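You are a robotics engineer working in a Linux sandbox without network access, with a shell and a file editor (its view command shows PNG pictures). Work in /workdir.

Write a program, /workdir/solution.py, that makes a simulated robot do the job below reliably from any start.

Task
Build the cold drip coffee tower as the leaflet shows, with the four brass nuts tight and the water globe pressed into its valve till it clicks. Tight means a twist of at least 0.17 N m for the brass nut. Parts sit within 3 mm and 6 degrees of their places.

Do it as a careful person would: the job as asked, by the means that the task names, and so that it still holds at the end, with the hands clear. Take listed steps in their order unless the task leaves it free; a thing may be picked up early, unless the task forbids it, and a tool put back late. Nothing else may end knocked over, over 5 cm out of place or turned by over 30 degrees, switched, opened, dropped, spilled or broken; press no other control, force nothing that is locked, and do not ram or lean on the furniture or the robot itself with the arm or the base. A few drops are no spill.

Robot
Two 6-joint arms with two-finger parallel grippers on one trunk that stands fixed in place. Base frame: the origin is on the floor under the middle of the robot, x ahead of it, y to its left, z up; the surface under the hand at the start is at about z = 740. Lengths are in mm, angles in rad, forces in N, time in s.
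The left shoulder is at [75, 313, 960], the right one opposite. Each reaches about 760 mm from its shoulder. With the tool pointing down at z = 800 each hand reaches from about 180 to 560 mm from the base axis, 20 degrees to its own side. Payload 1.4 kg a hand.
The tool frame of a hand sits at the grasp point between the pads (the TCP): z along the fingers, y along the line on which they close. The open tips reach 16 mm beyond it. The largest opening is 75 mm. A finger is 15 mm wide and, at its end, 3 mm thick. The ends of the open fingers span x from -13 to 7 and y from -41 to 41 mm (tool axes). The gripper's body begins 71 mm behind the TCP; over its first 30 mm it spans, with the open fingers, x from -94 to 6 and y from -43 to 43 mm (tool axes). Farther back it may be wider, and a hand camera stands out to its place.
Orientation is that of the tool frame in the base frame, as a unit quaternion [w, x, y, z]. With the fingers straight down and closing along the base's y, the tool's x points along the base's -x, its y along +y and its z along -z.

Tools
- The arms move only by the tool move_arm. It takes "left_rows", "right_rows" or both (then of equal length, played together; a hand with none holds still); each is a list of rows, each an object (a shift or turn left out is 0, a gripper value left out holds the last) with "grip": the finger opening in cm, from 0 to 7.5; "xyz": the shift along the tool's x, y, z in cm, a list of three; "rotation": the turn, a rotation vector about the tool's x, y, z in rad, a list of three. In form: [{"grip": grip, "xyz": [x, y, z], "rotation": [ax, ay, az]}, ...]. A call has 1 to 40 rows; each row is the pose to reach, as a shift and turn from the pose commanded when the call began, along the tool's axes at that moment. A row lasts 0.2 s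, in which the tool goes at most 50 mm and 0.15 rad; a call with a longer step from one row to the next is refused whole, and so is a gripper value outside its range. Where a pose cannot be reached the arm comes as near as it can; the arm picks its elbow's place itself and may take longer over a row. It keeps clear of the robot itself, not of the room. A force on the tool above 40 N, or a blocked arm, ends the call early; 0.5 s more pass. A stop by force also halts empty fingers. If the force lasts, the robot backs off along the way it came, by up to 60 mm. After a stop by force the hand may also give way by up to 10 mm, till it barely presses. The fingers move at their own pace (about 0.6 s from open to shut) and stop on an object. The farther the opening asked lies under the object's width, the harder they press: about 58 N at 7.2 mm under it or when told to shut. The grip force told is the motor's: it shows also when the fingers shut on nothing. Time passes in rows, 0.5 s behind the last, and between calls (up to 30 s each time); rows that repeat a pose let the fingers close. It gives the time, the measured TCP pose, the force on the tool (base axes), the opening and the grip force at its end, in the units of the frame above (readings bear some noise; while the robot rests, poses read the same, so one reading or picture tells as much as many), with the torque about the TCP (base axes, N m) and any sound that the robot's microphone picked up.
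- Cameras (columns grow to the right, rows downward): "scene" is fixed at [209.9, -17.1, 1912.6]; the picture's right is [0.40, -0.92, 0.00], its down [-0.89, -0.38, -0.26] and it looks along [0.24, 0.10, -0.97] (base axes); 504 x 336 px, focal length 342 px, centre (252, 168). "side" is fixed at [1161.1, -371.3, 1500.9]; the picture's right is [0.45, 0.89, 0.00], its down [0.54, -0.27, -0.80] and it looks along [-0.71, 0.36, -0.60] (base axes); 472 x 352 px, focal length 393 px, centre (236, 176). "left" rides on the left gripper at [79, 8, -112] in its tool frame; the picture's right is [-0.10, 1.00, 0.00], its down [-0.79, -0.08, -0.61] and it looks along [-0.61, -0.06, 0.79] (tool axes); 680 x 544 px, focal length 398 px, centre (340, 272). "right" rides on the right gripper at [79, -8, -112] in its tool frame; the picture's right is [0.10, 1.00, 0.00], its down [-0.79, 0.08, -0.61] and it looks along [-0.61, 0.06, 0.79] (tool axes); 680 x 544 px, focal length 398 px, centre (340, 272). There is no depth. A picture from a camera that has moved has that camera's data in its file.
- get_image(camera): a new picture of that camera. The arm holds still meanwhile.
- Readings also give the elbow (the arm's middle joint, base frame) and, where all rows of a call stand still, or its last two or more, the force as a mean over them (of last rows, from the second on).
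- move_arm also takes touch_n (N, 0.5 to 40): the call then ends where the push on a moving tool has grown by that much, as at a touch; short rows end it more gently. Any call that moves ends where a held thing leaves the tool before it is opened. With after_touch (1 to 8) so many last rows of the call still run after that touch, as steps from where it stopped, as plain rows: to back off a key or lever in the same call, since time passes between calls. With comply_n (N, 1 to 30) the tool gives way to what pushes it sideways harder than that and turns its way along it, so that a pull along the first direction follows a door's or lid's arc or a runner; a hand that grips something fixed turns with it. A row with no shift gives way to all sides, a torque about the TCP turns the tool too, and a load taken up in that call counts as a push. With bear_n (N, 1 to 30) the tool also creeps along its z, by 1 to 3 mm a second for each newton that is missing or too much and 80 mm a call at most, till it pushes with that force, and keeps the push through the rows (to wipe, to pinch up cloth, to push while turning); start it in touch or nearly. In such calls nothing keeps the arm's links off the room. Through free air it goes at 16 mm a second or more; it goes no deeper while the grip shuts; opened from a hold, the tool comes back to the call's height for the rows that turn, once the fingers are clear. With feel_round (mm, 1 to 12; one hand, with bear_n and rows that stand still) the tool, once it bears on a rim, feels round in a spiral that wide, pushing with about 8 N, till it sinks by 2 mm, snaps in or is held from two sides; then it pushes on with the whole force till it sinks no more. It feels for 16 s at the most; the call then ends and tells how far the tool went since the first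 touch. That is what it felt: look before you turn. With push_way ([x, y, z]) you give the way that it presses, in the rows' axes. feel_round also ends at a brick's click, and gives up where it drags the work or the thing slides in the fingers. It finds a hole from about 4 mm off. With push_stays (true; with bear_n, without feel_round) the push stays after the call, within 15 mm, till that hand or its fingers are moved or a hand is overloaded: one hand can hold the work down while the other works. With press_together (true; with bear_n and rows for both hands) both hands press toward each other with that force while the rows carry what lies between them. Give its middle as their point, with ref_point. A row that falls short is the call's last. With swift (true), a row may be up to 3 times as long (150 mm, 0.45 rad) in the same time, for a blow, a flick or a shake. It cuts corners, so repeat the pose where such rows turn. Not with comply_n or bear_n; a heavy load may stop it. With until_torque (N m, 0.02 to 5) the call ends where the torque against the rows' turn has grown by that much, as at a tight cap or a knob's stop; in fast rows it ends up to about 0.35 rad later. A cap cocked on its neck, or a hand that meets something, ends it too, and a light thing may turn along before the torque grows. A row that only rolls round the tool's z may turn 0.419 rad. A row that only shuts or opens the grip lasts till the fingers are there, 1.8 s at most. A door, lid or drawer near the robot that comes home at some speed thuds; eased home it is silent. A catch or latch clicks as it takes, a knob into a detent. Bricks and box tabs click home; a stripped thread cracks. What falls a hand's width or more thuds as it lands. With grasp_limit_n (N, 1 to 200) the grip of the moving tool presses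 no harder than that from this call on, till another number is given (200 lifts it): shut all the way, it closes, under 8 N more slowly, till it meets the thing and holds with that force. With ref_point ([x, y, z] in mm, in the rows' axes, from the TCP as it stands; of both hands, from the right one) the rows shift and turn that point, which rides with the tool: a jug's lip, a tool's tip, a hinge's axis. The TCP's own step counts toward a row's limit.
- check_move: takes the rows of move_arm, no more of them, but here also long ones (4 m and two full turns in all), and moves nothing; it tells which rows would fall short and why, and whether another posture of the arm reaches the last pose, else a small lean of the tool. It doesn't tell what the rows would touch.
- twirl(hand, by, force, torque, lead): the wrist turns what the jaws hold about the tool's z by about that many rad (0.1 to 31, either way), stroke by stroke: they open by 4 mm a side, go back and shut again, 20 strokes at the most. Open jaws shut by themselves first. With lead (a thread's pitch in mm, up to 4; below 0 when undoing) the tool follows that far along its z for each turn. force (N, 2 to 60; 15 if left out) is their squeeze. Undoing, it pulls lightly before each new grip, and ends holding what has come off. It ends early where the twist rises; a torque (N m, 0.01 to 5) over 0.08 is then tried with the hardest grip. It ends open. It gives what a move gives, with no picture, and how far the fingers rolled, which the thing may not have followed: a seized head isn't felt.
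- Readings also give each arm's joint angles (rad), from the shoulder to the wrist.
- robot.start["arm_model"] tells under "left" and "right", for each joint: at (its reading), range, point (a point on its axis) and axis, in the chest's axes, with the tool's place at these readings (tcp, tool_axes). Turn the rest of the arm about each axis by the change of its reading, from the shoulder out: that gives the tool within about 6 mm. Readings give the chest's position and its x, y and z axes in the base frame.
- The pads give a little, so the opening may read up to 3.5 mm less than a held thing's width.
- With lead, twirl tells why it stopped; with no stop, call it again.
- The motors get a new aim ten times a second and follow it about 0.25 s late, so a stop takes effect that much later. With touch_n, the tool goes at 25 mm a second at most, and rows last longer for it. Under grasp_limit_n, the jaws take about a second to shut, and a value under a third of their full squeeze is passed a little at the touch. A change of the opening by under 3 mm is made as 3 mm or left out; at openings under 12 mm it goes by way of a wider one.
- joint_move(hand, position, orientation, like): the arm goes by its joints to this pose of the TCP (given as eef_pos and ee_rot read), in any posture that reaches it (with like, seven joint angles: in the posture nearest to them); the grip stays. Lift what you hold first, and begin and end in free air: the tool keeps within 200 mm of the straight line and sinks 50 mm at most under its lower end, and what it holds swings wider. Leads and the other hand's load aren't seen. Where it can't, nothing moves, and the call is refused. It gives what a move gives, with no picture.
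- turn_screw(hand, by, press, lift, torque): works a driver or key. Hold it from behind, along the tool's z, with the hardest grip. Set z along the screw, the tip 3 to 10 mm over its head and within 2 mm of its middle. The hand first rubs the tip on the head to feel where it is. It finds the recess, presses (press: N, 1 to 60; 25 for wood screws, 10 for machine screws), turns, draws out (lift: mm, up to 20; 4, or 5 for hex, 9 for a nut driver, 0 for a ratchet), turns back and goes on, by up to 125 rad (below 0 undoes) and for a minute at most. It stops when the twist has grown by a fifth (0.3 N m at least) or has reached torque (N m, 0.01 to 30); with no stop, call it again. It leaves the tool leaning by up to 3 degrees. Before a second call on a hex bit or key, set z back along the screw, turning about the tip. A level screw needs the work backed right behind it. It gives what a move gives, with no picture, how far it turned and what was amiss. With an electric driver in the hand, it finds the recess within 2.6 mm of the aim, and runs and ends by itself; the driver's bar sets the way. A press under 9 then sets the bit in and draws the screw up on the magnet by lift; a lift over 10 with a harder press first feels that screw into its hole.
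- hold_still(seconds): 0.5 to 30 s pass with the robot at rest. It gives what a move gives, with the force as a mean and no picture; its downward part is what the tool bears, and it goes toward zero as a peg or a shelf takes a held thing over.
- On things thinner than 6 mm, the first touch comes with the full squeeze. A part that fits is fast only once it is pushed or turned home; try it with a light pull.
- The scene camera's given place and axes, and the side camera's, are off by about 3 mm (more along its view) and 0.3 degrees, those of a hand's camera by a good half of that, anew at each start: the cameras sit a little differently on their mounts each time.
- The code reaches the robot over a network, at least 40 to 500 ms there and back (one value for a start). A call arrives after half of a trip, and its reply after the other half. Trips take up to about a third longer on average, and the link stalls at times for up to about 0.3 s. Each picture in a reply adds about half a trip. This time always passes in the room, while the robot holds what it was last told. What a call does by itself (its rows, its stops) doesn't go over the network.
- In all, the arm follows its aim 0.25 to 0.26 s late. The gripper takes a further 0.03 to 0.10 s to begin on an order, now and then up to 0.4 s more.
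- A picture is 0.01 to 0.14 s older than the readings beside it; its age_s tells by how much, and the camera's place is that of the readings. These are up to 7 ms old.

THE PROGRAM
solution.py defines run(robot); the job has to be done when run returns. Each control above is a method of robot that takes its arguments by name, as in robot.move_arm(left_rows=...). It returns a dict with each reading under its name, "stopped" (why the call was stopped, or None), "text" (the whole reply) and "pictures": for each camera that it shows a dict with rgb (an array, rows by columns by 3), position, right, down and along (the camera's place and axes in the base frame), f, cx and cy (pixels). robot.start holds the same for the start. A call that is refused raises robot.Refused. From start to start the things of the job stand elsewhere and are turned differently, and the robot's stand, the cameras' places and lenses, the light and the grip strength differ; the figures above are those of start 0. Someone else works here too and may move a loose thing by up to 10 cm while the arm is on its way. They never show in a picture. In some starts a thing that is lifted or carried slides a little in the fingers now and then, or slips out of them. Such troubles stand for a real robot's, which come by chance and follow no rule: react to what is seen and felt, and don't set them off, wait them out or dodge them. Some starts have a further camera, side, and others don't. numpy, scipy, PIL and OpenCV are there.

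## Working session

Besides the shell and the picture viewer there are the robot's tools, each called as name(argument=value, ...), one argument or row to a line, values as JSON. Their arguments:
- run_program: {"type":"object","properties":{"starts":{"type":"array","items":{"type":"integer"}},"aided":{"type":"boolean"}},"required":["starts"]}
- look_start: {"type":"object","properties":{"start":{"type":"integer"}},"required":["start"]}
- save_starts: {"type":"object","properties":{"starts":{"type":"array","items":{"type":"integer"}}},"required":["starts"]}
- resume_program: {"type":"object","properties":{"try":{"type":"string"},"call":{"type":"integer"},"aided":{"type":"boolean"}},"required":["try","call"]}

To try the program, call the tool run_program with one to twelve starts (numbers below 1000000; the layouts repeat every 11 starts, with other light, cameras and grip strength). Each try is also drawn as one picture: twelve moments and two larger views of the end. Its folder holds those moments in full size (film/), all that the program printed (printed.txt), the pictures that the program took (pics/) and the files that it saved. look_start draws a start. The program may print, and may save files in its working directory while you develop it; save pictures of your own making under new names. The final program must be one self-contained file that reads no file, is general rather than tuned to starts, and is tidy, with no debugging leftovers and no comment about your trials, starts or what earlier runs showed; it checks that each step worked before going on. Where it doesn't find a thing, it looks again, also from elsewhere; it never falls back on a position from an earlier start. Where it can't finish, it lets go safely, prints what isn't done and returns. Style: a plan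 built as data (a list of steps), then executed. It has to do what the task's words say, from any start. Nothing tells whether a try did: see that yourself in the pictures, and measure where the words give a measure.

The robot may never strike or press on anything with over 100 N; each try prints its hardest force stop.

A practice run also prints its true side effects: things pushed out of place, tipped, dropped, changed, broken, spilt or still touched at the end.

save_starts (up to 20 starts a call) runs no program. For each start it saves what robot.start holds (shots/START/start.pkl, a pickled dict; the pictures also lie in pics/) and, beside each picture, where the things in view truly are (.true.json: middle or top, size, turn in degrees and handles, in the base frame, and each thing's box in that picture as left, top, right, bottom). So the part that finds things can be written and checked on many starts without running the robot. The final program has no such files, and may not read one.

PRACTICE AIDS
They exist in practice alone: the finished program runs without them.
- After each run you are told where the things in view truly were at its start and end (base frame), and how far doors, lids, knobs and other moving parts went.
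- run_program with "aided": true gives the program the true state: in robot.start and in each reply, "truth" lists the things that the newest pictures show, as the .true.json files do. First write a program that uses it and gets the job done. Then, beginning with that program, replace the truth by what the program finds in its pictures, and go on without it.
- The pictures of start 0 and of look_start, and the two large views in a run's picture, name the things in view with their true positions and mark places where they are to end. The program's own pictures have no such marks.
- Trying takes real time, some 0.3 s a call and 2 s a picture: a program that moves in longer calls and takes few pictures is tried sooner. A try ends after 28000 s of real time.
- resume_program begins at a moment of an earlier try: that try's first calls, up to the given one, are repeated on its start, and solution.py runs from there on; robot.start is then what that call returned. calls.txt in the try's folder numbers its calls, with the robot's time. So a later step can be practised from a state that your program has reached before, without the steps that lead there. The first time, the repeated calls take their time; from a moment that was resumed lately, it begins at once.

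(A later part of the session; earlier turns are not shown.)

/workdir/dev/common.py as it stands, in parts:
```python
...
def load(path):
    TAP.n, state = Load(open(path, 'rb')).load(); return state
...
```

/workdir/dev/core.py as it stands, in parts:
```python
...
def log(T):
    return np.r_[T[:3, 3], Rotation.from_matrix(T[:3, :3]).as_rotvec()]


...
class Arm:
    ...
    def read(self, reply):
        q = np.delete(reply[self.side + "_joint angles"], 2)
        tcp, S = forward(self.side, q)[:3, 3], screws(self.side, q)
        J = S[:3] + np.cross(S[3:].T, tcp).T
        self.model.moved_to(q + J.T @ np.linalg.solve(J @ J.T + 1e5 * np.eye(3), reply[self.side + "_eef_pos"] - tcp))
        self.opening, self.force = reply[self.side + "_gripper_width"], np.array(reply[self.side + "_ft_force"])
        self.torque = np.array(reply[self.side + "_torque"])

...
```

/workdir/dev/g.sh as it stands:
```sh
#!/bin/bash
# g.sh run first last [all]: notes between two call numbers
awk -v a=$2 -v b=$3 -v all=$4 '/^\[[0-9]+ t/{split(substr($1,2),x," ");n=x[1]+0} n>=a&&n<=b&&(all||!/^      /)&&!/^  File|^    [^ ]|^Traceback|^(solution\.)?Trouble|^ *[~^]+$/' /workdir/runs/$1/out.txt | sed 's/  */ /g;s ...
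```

```bash
cd /workdir/dev; export OMP_NUM_THREADS=1 OPENBLAS_NUM_THREADS=1; python3 ins.py 023 dark | cut -c1-150; python3 ins.py 023 pale | cut -c1-150;  python3 ins.py 023 shelf | cut -c1-150; python3 ins.py 023 nut | cut -c1-150
```

```text
0 178 dark l 37.0 al [ 1.3  0.1 19.6] first [ 3.6  0.  12.9] last [1.2 1.2 0.2] 6
0 233 dark l 30.0 al [ 0.2  0.  17.1] first [ 3.5 -0.5 13.7] last [ 3.8 -0.1 14.8] 10
1 174 dark l 37.0 al [-0.3 -1.1 19.4] first [ 1.2 -0.4 10.6] last [ 1.  -0.6  0.5] 6
1 224 dark l 30.0 al [-2.  -1.3 15.2] first [ 0.7  0.8 10.3] last [ 0.4 -0.1  0.6] 6
1 251 dark l 23.0 al [ 3.3  2.8 26.8] first [43.8  2.5 20.2] last [39.   0.6 17.9] 7
2 238 dark l 23.0 al [ 0.  -0.3 18.8] first [ 2.5  0.5 14.6] last [ 3.1 -0.2 16. ] 7
3 192 dark l 37.0 al [-2.6 -0.2 18.1] first [ 6.2  1.8 12.9] last [ 5.7  0.8 13.9] 7
3 218 dark l 37.0 al [-0.7 -3.2 17.9] first [ 1.5 -0.5  5.1] last [ 1.6 -0.5  0.7] 4
3 268 dark l 37.0 al [ 1.2 -1.2 20.1] first [ 2.2  0.8 12. ] last [ 0.4 -0.8  0.7] 6
4 151 dark l 37.0 al [ 0.1 -1.3 19. ] first [ 0.9  1.3 10.4] last [0.7 0.7 0.9] 6
5 225 dark l 37.0 al [ 0.6 -0.1 18.5] first [ 3.9  0.6 13.1] last [ 3.8  1.4 14.5] 10
6 151 dark l 30.0 al [-0.1 -1.6 16.7] first [0.7 0.9 3.8] last [1.1 0.8 1.4] 4
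7 276 dark r 51.0 al [-2.5 -0.3 16.9] first [1.4 1.  9.6] last [ 1.2 -0.6  0.6] 6
7 335 dark l 37.0 al [-0.2 -1.4 17.4] first [ 2.1  0.6 13.5] last [ 3.2  1.7 14.3] 7
7 364 dark l 37.0 al [ 1.8 -1.5 18.4] first [ 1.   0.9 13. ] last [-0.7  1.8  0.5] 6
8 228 dark l 51.0 al [ 0.4 -2.1 17.4] first [2.7 0.6 4.1] last [3.3 0.4 1.5] 4
8 280 dark l 37.0 al [ 2.  -0.6 19.3] first [ 4.4  1.8 13.5] last [ 3.7  3.7 14.4] 10
8 310 dark l 37.0 al [ 0.5 -1.3 19.1] first [ 1.7 -0.2 10.5] last [ 1.  -0.9  0.9] 6
8 337 dark l 23.0 al [-1.2  0.5 19.4] first [ 1.3 -3.6 13.2] last [ 2.  -2.8 14.3] 10
9 225 dark l 44.0 al [ 1.1 -1.6 18. ] first [ 1.2  1.5 12.8] last [ 0.  -0.   0.8] 6
9 277 dark l 37.0 al [-0.7 -1.1 16.6] first [ 0.8  0.5 10.3] last [ 0.7 -0.1  0.3] 6
10 347 dark l 23.0 al [ 0.2 -0.2 18.8] first [ 2.5  0.7 13.8] last [ 2.7  1.8 14.8] 7
10 370 dark l 23.0 al [-0.9 -0.6 18.3] first [0.2 0.1 4.8] last [0.3 0.8 5.1] 7
11 130 dark l 37.0 al [-0.7 -2.2 18.3] first [ 1.2  0.3 12.4] last [-0.9  1.1  0.4] 6
33 of 57
aligned [-0.1 -1.  18.5] [1.7 1.  1.7]
first [0.  0.2 1.6] [0.6 0.7 0.9]
last [-0.1  0.3  0.4] [1.5 0.8 1.4]
0 436 pale l 44.0 al [-0.  -0.7 18.5] first [0.3 0.2 4.9] last [-0.  -0.3  0.3] 4
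0 458 pale l 30.0 al [-0.3 -0.1 18.8] first [ 1.  -0.3  9. ] last [ 0.2 -0.2  8.9] 7
0 483 pale l 30.0 al [-0.8 -1.2 17.8] first [-0.2  0.3  5.8] last [-0.2  0.3  5.5] 7
3 397 pale l 51.0 al [ 0.7 -1.2 18.9] first [ 0.5 -0.5  4.2] last [ 0.9 -0.9  3.1] 10
4 371 pale l 30.0 al [-1.3 -0.6 18.8] first [ 7.  -0.3 18.4] last [ 5.1 -0.3 18.7] 7
4 399 pale l 30.0 al [10.8  1.1 29.9] first [27.3  3.6 26.9] last [18.7  2.6 27.1] 10
7 502 pale l 58.0 al [-0.4 -1.6 17.9] first [ 5.4  1.8 10.6] last [-3.3  0.2  0.2] 4
10 482 pale l 51.0 al [-1.4 -0.6 17.4] first [-0.4  0.2  4.4] last [-0.   0.5 -0.2] 4
37 of 45
aligned [-0.5 -0.9 18.2] [3.5 1.3 2.5]
first [-0.4 -0.1  1.3] [2.6 1.1 0.8]
last [-0.6  0.  -0. ] [2.9 1.1 1. ]
2 524 shel l 37.0 al [-6.7 -0.2 24.9] first [ 5.1 -0.4 10.6] last [ -9.2   1.  -12.4] 6
9 529 shel l 37.0 al [ 0.6 -0.9 31.4] first [-0.5  0.2  8.1] last [-0.4  0.9  2.2] 12
17 of 19
aligned [-0.2 -0.2 30.2] [0.8 0.7 1.1]
first [0.6 0.2 1.8] [0.8 0.7 0.6]
last [0.  0.4 0.9] [0.8 0.8 0.5]
9 559 nut r 44.0 al [1.1 0.6 9.4] first [1.7 0.1 3.6] last [1.2 0.5 0.4] 4
15 of 16
aligned [0.4 0.1 7.8] [3.5 1.2 2.1]
first [ 0.2 -0.3  0.8] [0.8 0.8 0.8]
last [-0.2  0.4 -1.3] [1.3 1.4 2.8]
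```

```bash
cd /workdir/dev; export OMP_NUM_THREADS=1 OPENBLAS_NUM_THREADS=1; cat > moved2.py <<'E'
"things on the table that appear at a new place"
from an import *
import sys,re
np.set_printoptions(precision=0,suppress=True)
for d in sorted(glob.glob(f'/workdir/runs/{sys.argv[1]}_start*'),key=lambda d:int(d.split('start')[1])):
    L=pickle.load(open(d+'/log.pkl','rb'));seen={};out=[];txt=open(d+'/out.txt').read()
    ev=[(int(a),b) for a,b in re.findall(r'\[(\d+) t\d+\] (fit \S+|aside|drag|base at|closed|placed|MISHAP)',txt)]
    for n,name,k,r in L:
        for t in r.get('truth',[]):
            c=np.array(t['centre']);key=t['name']
            if c[2]>830: continue
            S=seen.setdefault(key,[])
            if n>22 and S and min(np.linalg.norm(c-o) for o in S)>12:
                e=[x for x in ev if x[0]<=n][-1:]
                if e and e[0][1] not in('closed',) and not (key.endswith('base') and e[0][1]=='drag'): out.append(f"{n} {key.split()[-1]} {c} ({e[0][1]}) d{min(np.linalg.norm(c-o) for o in S):.0f}")
            S.append(c)
    print(d.split('start')[1],'; '.join(out[:9]))
E
python3 moved2.py 023 | cut -c1-420
```

```text
0 266 pillar [418. -71. 829.] (MISHAP) d90; 518 nut [336. 139. 748.] (MISHAP) d83
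1 271 pillar [319.  64. 827.] (MISHAP) d100; 284 pillar [331.  56. 829.] (MISHAP) d13; 287 pillar [247.   6. 615.] (MISHAP) d226; 288 pillar [331. 176.  10.] (MISHAP) d634
2 264 pillar [423.  92. 829.] (MISHAP) d129; 538 pillar [ 343. -210.  750.] (fit nut) d415; 538 pillar [161. 234.  10.] (fit nut) d851; 538 pillar [ 912. -975.   10.] (fit nut) d1207; 538 shelf [349. -74. 765.] (fit nut) d354; 542 nut [ 360. -238.  748.] (MISHAP) d672; 543 shelf [342. -82. 746.] (MISHAP) d22; 547 nut [343. -88. 748.] (fit nut) d151; 585 nut [ 391. -329.  748.] (MISHAP) d96
3 225 pillar [505. -25. 829.] (MISHAP) d251
4 239 shelf [554. 164. 746.] (fit shelf) d58; 437 pillar [140. 335.  27.] (MISHAP) d852; 438 pillar [ 60. 357.  10.] (MISHAP) d85; 485 nut [343. 499. 748.] (fit pale) d335
5 258 pillar [520.  17. 829.] (MISHAP) d277; 622 base [388.  55. 758.] (placed) d56; 622 carafe [387.  52. 812.] (placed) d54; 622 pillar [347. -21. 829.] (placed) d82; 622 pillar [ 390. -155.  750.] (placed) d396; 622 pillar [437. -15. 829.] (placed) d33; 622 pillar [536. -50. 753.] (placed) d180; 622 shelf [587. -32. 824.] (placed) d298; 623 pillar [485. 100. 765.] (placed) d159
6 498 base [392.  19. 754.] (placed) d33; 498 carafe [392.  19. 808.] (placed) d32; 498 pillar [375. -59. 830.] (placed) d67; 498 pillar [461. -32. 829.] (placed) d47; 498 pillar [332.  74. 830.] (placed) d51; 502 pillar [417. 101. 829.] (MISHAP) d18
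7 370 pillar [424. -78. 829.] (MISHAP) d91; 613 shelf [385. 480. 756.] (MISHAP) d204; 647 nut [ 341. -200.  748.] (MISHAP) d641; 655 nut [339. -99. 748.] (MISHAP) d101; 717 nut [ 375. -122.  749.] (MISHAP) d43
8 317 pillar [437. -62. 830.] (MISHAP) d90; 372 pillar [408.  75. 829.] (MISHAP) d90
9 
10 374 pillar [353.  51. 829.] (MISHAP) d90
11 460 base [356.  63. 762.] (placed) d97; 460 carafe [363.  59. 815.] (placed) d88; 460 pillar [380. -25. 829.] (placed) d55; 460 pillar [ 128. -390.   74.] (placed) d1029; 460 pillar [438. 102. 829.] (placed) d25; 460 pillar [469. -94. 750.] (placed) d349; 460 shelf [ 204. -384.   17.] (placed) d1044; 469 nut [ 370. -237.  748.] (MISHAP) d396; 504 nut [337. 135. 748.] (fit nut) d83
```

```bash
cd /workdir/dev; export OMP_NUM_THREADS=1 OPENBLAS_NUM_THREADS=1; cat > tb.py <<'E'
import pickle,sys,re,collections,numpy as np
d='/workdir/runs/'+sys.argv[1]
L=pickle.load(open(d+'/log.pkl','rb'));C=collections.defaultdict(lambda:[0,0,0]);t=0;pics=0
for n,name,k,r in L:
    if name=='get_image': pics+=1;continue
    rows=len(k.get('left_rows',k.get('right_rows',[])))
    dt=r['clock']-t;t=r['clock']
    key=(name,'swift' if k.get('swift') else 'shake' if rows==10 else 'short' if rows<5 else 'long', 'afterpic' if pics else '')
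    c=C[key];c[0]+=1;c[1]+=dt;c[2]+=rows*.2+.5;pics=0
for k,c in sorted(C.items()): print(k,c[0],round(c[1]),round(c[2]))
print(len(L),sum(e[1]=='get_image' for e in L),t)
E
python3 tb.py 023_start0; tail -1 ../runs/023_start0/printed.txt; tail -1 ../runs/023_start10/printed.txt; ls ../runs/023_start0 | grep state | sort -t_ -k2 -n | tr '\n' ' '; ./g.sh 023_start0 560 640 | head -50
```

```text
('joint_move', 'short', '') 2 2 1
('move_arm', 'long', '') 124 474 444
('move_arm', 'long', 'afterpic') 127 491 408
('move_arm', 'shake', '') 142 365 355
('move_arm', 'shake', 'afterpic') 16 49 40
('move_arm', 'short', '') 126 141 129
('move_arm', 'short', 'afterpic') 37 63 43
('move_arm', 'swift', '') 49 367 335
('move_arm', 'swift', 'afterpic') 8 77 68
894 263 2029.8
calls 894 clock 2029.8 real 8189
calls 1029 clock 2583.1 real 10409
state_5_survey.pkl state_20_calibration.pkl state_44_mishap.pkl state_135_base.pkl state_162_carafe.pkl state_191_dark_pillar_1.pkl state_216_dark_pillar_3.pkl state_243_mishap.pkl state_271_dark_pillar_2.pkl state_292_dark_pillar_4.pkl state_316_lower_shelf.pkl state_345_cup.pkl state_371_filter.pkl state_397_pale_pillar_1.pkl state_422_pale_pillar_3.pkl state_445_pale_pillar_2.pkl state_467_mishap.pkl state_498_pale_pillar_4.pkl state_510_mishap.pkl state_526_mishap.pkl state_551_upper_shelf.pkl state_629_nut_1.pkl state_684_nut_2.pkl state_750_nut_3.pkl state_805_nut_4.pkl state_832_valve.pkl state_862_globe.pkl state_892_lid.pkl state_894_hands_clear.pkl [569 t1116] aligned [1.03 -0.39 8.1] [-0.11 -0.37 -0.4]
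[573 t1126] gap [-0.27 1.05 0.56] [0.07 -0.15 -0.02] [5.3 4.2 2.8]
[574 t1129] gap [-0.26 0.02 -0.27] [0.03 -0. -0.08] [-0.5 -1. -0.9]
[575 t1130] gap [-0.28 0.25 0.04] [0.07 -0. -0.07] [-3.8 -1.7 -3.7]
[579 t1132] placed nut [-0.34 0.13 -0.26] [-0.15 0.06 -0.07]
[579 t1132] swing right 51.0 0.95
[581 t1136] thread [-0.03 -0.04 128.22] [-3.31 -0.02 22.19]
[589 t1178] thread [-0.04 -0.09 126.18] [1.07 -0.43 1.62]
[595 t1216] thread [-0.05 -0.11 123.46] [1.27 -1.03 1.26]
[600 t1249] thread [-0.05 -0.1 122.3] [0.62 -0.07 2.39]
[601 t1251] free 0.08
[604 t1256] twist 0.52 0.13 [0.3 -0.9 -0.2] 22.9
[605 t1257] twist 0.47 0.12 [5.6 1.3 2.2] 22.9
[606 t1258] twist 0.42 0.12 [4.1 1.4 1.2] 22.9
[607 t1259] twist 0.37 0.1 [4.8 1.3 1.8] 22.9
[608 t1260] twist 0.32 0.13 [2.6 0.2 0.2] 22.9
[609 t1261] twist 0.27 0.09 [4.2 1.2 2.1] 22.9
[610 t1262] twist 0.22 0.08 [4.4 1.9 1.5] 22.9
[611 t1263] twist 0.17 0.15 [5.3 1.7 2.6] 22.9
[612 t1264] twist 0.12 0.12 [6.9 3.3 4.2] 22.9
[613 t1265] twist 0.07 0.12 [1.7 0.2 -0.6] 22.9
[614 t1266] twist 0.02 0.1 [3.7 1.7 1.5] 22.9
[615 t1267] twist -0.03 0.11 [0. -1.1 -1.] 22.9
[616 t1268] twist -0.08 0.04 [-3.3 -3.3 0.5] 22.9
[617 t1269] twist -0.13 0.11 [-5.1 -3.8 -0.1] 22.9
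[618 t1270] twist -0.18 0.13 [-3.9 -3.6 0.] 22.9
[619 t1270] twist -0.23 0.13 [-3. -4. -0.4] 22.9
[620 t1272] twist -0.28 0.16 [2.3 0. 0.7] 22.9
[621 t1272] twist -0.33 0.15 [-4.9 -4.5 0.9] 22.9
[622 t1273] twist -0.38 0.18 [-3.3 -4.4 -0.1] 22.9
[623 t1274] twist -0.43 0.26 [-2.9 -4.4 -0.2] 22.9
[624 t1275] twist -0.48 0.37 [-2. -5.2 -0.1] 22.9
[625 t1276] twist -0.53 0.3 [-3.4 -4.9 0.3] 22.7
[629 t1285] fit nut right 0.47 30.0
[634 t1294] pick miss [-0.6 0.5 -0.59] [-0.03 -0.14 -0.14]
[635 t1295] closed 22.5 [-1.2 0.16 -0.94] [-0.08 -0.26 -0.05]
[636 t1297] lifted 22.5 [-0.3 0. -4.]
```

```bash
cd /workdir/dev; for s in 0 1 2 3 4 5 6 7 8 9 10 11; do echo "== $s: $(grep -E '\] (drag|base at|STOP)' ../runs/023_start$s/out.txt | awk '{n=substr($1,2)+0; if(n<300) print}' | sed 's/  */ /g;s/\[ /[/g' | sed -E 's/^\[([0-9]+) t[0-9]+\] /\1 /; s/drag (l|r)[a-z]* [^ ]+ ([^ ]+) \[[^]]*\]/drag \1\2 ->/; s/\.[0-9]+//g' | cut -c1-60 | tr '\n' ';' | cut -c1-520)"; done; python3 - <<'E'
import pickle
for s in (9,7):
  L=pickle.load(open(f'/workdir/runs/023_start{s}/log.pkl','rb'))
  print([ (n,r['stopped']) for n,name,k,r in L if r.get('stopped')][:4])
E
```

```text
== 0: 72 drag r37 -> [419 7] -44;100 base at [429 1 740] -45;117 drag l44 -> [411 0. ] -60;135 base at [413 4 740] -57;
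== 1: 63 drag r37 -> [419 8] -43;92 base at [429 5 739] -43;112 drag l44 -> [410 0] -59;129 base at [412 5 739] -56;
== 2: 98 drag l44 -> [522 -0] -100;123 base at [521 10 739] -97;123 drag r44 -> [418 15 ] -48;149 STOP right None 10 [12 -1. 1] None;151 STOP right None 10 [11 0 2. ] None;153 STOP right None 10 [13 -0 1] None;155 STOP right None 10 [10 0 2] None;157 STOP right None 10 [12 -0 4] None;159 STOP right None 10 [12 -0 2] None;161 STOP right None 10 [11 0 2] None;166 base at [441 5 740] -50;
== 3: 101 drag r44 -> [420 12] -41;136 base at [424 -4 740] -48;
== 4: 80 drag l30 -> [419 5] -45;112 base at [426 2 739] -47;
== 5: 62 STOP right stopped in row 17 (right hand): the held thing;72 drag l30 -> [465 3] -94;86 base at [507 72 739] -105;86 drag l30 -> [460 -4] -92;101 base at [504 69 739] -102;101 drag l30 -> [428 29] -43;116 base at [500 67 740. ] -96;116 drag l30 -> [420 28] -39;131 base at [496 61 739] -90;131 drag r51 -> [436 33] -45;163 STOP right stopped in row 3 (right hand): the arm was bl;168 base at [443 32 739] -46;168 drag l44 -> [420 -0] -66;184 base at [443 33 740] -48;
== 6: 81 drag r37 -> [419 8] -43;108 base at [423 5 739] -44;
== 7: 53 STOP right stopped in row 14 (right hand): the held thing;128 drag l37 -> [464 4] -91;150 base at [460 8 739] -90;150 drag r30 -> [410 10] -62;166 base at [457 3 740] -85;166 drag r30 -> [410 10 ] -62;181 base at [451 3 740] -81;181 drag r30 -> [410 10] -63;195 base at [447 2 740] -77;195 drag r30 -> [409 10] -63;208 STOP right None 10 [10. 2. 3] None;210 STOP right None 10 [10 2 3] None;212 STOP right None 10 [10 2 2] None;214 STOP right None 10 [10 1 3] None;
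== 8: 101 drag r51 -> [485 40] -40;119 STOP right stopped in row 6 (right hand): the arm was bl;124 base at [617 13 740] -50;124 drag r51 -> [490 33 ] -42;139 STOP right stopped in row 6 (right hand): the arm was bl;141 STOP right stopped in row 9 (right hand): the arm was bl;143 STOP right stopped in row 9 (right hand): the arm was bl;145 STOP right stopped in row 9 (right hand): the arm was bl;147 STOP right stopped in row 8 (right hand): the arm was bl;149 STOP right stopped in row 8 (right hand): the arm was bl;154 b
== 9: 96 drag l51 -> [491 -19] -110;122 base at [494 -13 740. ] -109;122 drag l30 -> [410 -2] -62;145 STOP left None 10 [9 -3. 2] None;147 STOP left None 10 [10 -1 2] None;149 STOP left None 10 [10 -2 3] None;151 STOP left None 10 [10 -2 3. ] None;153 STOP left None 10 [10 -2 2] None;155 STOP left None 10 [11 -2 2] None;160 base at [433 -11 739] -63;160 drag r30 -> [411 -1] -61;182 base at [412 -8 739] -62;
== 10: 83 drag l30 -> [420 1] -38;118 STOP left stopped in row 4 (left hand): the arm was bloc;123 base at [435 -5 739] -44;123 drag l51 -> [413 13] -61;133 STOP left stopped in row 1 (left hand): the force on the;144 STOP left stopped in row 2 (left hand): the arm was bloc;149 base at [419 8 739 ] -64;
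== 11: 60 drag r37 -> [419 9] -43;85 base at [430 2 740] -44;
[(594, 'stopped in row 33 (right hand): the held thing left the tool; the commanded pose is now the measured one'), (607, 'stopped in row 33 (right hand): the held thing left the tool; the commanded pose is now the measured one'), (620, 'stopped in row 16 (right hand): the held thing left the tool; the commanded pose is now the measured one'), (632, 'stopped in row 33 (right hand): the held thing left the tool; the commanded pose is now the measured one')]
[(53, 'stopped in row 14 (right hand): the held thing left the tool; the commanded pose is now the measured one'), (613, 'stopped in row 13 (left hand): the held thing left the tool; the commanded pose is now the measured one')]
```

```bash
cd /workdir/dev; ./g.sh 023_start10 123 149 | cut -c1-150; ./g.sh 023_start8 101 125 | cut -c1-150; ./g.sh 023_start8 150 175 | grep -E 'base at|drag'; grep -h -o 'hardest[^.]*' ../runs/023_start*/*.txt | head
```

```text
[123 t261] base at [435.79 -5.49 739.95] -44.38
[123 t261] drag left 0.32 51.0 [63.11 -56.3 32.73] [413.45 13.91] -61.16
[133 t282] STOP left stopped in row 1 (left hand): the force on the tool passed its limit at 40 N (the readings are from after the stop); the commande
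[133 t282] pinch 10.9 [-1.27 -0.82 2.85]
[134 t284] lag [0.19 5.28 -1.53] [0.67 -1.21 -0.4] 5.0 10.9 [6.7 -7.6 0.2] [0.07 -0.16 0.18]
[135 t284] slip 0.32 [-2.57 1.67 2.52] [429.32 -4.17] -50.77
[136 t287] lag [-3.2 3.67 -2.11] [-0.17 -1.32 -0.55] 5.38 11.1 [4.9 -7.1 -0.7] [0. -0.32 0.31]
[137 t287] slip 0.73 [-2.79 2.39 2.47] [427.02 -0.42] -54.86
[138 t289] lag [-1.02 3.4 -1.82] [-0.06 -1.09 -0.16] 6.31 10.9 [5.2 -6.6 1.6] [0.05 -0.26 0.29]
[139 t289] slip -0.06 [-2.67 2.47 2.51] [423.45 2.95] -59.59
[140 t292] lag [-1.39 3.09 -1.93] [0.08 -0.94 -0.36] 6.85 11.1 [5.1 -7.4 1.1] [-0.02 -0.28 0.29]
[141 t292] slip -0.1 [-2.45 2.7 2.59] [421.11 6.81] -63.54
[142 t294] lag [-1.83 3.09 -2.3] [-0.31 -0.97 -0.38] 7.48 10.9 [1.7 -7.1 2.3] [-0.08 -0.38 0.36]
[143 t294] slip 0.09 [-2.59 2.77 2.42] [421.62 7.55] -63.5
[144 t296] STOP left stopped in row 2 (left hand): the arm was blocked; the commanded pose is now the measured one 11.1 [-0.5 -0.3 1.3] None
[144 t296] lag [-2.95 5.18 -5.46] [-0.3 -1.77 -0.54] 8.2 11.1 [-0.5 -0.3 1.3] [-0.12 -0.17 0.18]
[145 t296] slip 0.0 [-2.78 3.24 5.46] [423.15 4.91] -63.55
[149 t302] base at [419.48 8.66 739.9] -64.26
[149 t302] fit carafe right 0.31 23.0
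carafe: the carafe is not where it should be
<run_path>.Trouble: the carafe is not where it should be
[101 t257] placed nut [0.93 0.09 0.] [0.03 0.26 0.15]
[101 t257] drag right 0.39 51.0 [-81.3 -51.89 32.73] [485.4 40.64] -40.96
[110 t279] pinch 10.8 [-2.01 -0.03 1.95]
[111 t282] lag [-6.11 0.37 -1.42] [1.08 -1.4 -0.47] 5.0 10.8 [11. 4.4 0.3] [-0.07 -0.11 -0.03]
[112 t282] slip -0.81 [-2.82 -0.86 2.11] [659.79 12.13] -60.92
[113 t284] lag [-7.86 3.72 -1.12] [1.48 -0.96 -0.59] 6.22 10.8 [9.8 1.9 0.5] [0.07 -0.2 -0.04]
[114 t284] slip -0.43 [-3.1 -1.24 2.22] [651.73 13.03] -57.8
[115 t287] lag [-6.15 3.97 -1.33] [1.35 -0.82 -0.62] 7.79 10.8 [11.8 1.4 1.1] [-0.05 -0.06 -0.01]
[116 t287] slip -0.06 [-2.39 -0.89 2.3] [640.94 13.76] -54.78
[117 t289] lag [-6.06 3.57 -1.39] [1.13 -0.44 -0.65] 9.03 10.8 [13.7 1.2 2.1] [0. -0.1 0.03]
[118 t289] slip -0.08 [-2.01 -0.52 2.36] [629.19 15.33] -52.01
[119 t292] STOP right stopped in row 6 (right hand): the arm was blocked; the commanded pose is now the measured one 10.8 [1.4 0.5 -0.3] None
[119 t292] lag [-9.27 4.66 -4.95] [1.91 -1.14 -0.82] 10.26 10.8 [1.4 0.5 -0.3] [-0.03 -0.03 -0.12]
[120 t292] slip -0.0 [-2.33 -0.51 5.05] [619.18 15.22] -50.1
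[124 t298] base at [617.22 13.36 740.04] -50.16
[124 t298] drag right 0.26 51.0 [-81.3 -51.89 32.73] [490.68 33.6] -42.26
[154 t348] base at [495.4 31.43 739.98] -42.28
[154 t348] drag left 0.43 44.0 [63.73 -56.3 33.48] [450.81 8.88] -77.67
```

```bash
cd /workdir/dev; python3 - <<'E'
import pickle,numpy as np
np.set_printoptions(precision=1,suppress=True)
L=pickle.load(open(f'/workdir/runs/023_start10/log.pkl','rb'))
for n,name,k,r in L[128:135]:
    if name=='move_arm': print(n,len(k['left_rows']),k['left_rows'][0].get('grip'),r['left_eef_pos'],r['left_ft_force'],r['left_gripper_width'],r['text'][:230].replace('\n',' ') if r['stopped'] else '')
import glob
for d in sorted(glob.glob('/workdir/runs/023_start*')):
    L=pickle.load(open(d+'/log.pkl','rb'))
    print(d[-7:],[(n,r['stopped'].split('limit at')[1][:6]) for n,name,k,r in L if 'passed its limit' in (r.get('stopped') or '')], sum('blocked' in (r.get('stopped') or '') for n,name,k,r in L))
E
sed -n '/^.14[0-9] t/p' ../runs/023_start7/out.txt | head -0; ./g.sh 023_start7 150 182 | cut -c1-150;  ./g.sh 023_start5 86 102 | cut -c1-150
```

```text
129 10 None [445.5, -93.7, 783.2] [-1.3, 1.8, -0.4] 18.9 
130 10 None [445.8, -95.6, 784.4] [1.3, -0.8, -2.3] 18.9 
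131 6 None [446.0, -93.8, 775.3] [-0.3, -0.1, 2.7] 18.9 
132 10 None [445.0, -94.6, 774.2] [-3.9, 3.1, 4.2] 18.9 
133 3 0.0 [444.1, -95.3, 775.7] [-0.7, 0.2, 0.7] 10.9 clock: 281.9 left_eef_pos: [444.1, -95.3, 775.7] left_ee_rot: [0.398, 0.311, 0.846, -0.173] left_ft_force: [-0.7, 0.2, 0.7] left_mean force: [-1.3, -0.05, 3.84] left_torque: [-0.15, -0.09, -0.03] left_gripper_width: 10.9 left_grip
134 8 None [425.6, -90.5, 773.9] [6.7, -7.6, 0.2] 10.9 
_start0 [] 0
_start1 [] 0
start10 [(133, ' 40 N ')] 2
start11 [] 0
_start2 [] 0
_start3 [] 0
_start4 [] 0
_start5 [(667, ' 40 N ')] 1
_start6 [] 0
_start7 [] 0
_start8 [] 7
_start9 [] 0
[150 t352] base at [460.35 8.7 739.87] -90.27
[150 t352] drag right 0.65 30.0 [-81.3 -49.69 35.19] [410.34 10.95] -62.55
[161 t387] pinch 10.8 [0.78 0.16 3.8]
[162 t390] lag [-3.14 -2.56 -2.95] [-0.34 -0.73 1.27] 5.0 10.8 [7.5 5.7 2.4] [-0.05 -0.04 -0.18]
[163 t390] slip -1.81 [0.06 -0.01 4.18] [453.22 7.05] -85.05
[166 t394] base at [457.36 3.86 740.02] -85.54
[166 t394] drag right 0.58 30.0 [-81.3 -49.69 35.19] [410.08 10.5] -62.91
[176 t415] pinch 10.8 [-0.77 -0.05 3.72]
[177 t417] lag [-3.52 -2.02 -2.93] [-0.06 -0.88 1.16] 5.0 10.8 [7.1 6.3 1.3] [0.05 -0.06 -0.17]
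[178 t417] slip -1.57 [-0.01 0.1 4.11] [447.87 5.59] -80.58
[181 t422] base at [451.79 3.39 740.03] -81.25
[181 t422] drag right 0.52 30.0 [-81.3 -49.69 35.19] [410.01 10.39] -63.0
[86 t167] base at [507.71 72.09 739.94] -105.74
[86 t167] drag left 0.55 30.0 [81.3 -49.69 35.19] [460.07 -4.08] -92.57
[96 t185] pinch 10.9 [0.71 0.42 3.17]
[97 t187] lag [-5.6 -9.75 -3.5] [-1.45 -0.6 0.84] 5.0 10.9 [-1.3 10.1 4.8] [0.12 0.1 -0.3]
[98 t187] slip -1.53 [-0. -1.11 4.06] [502.31 64.08] -102.96
[101 t190] base at [504.47 69.51 739.96] -102.63
[101 t190] drag left 1.41 30.0 [-81.3 -49.69 35.19] [428.95 29.43] -43.95
```

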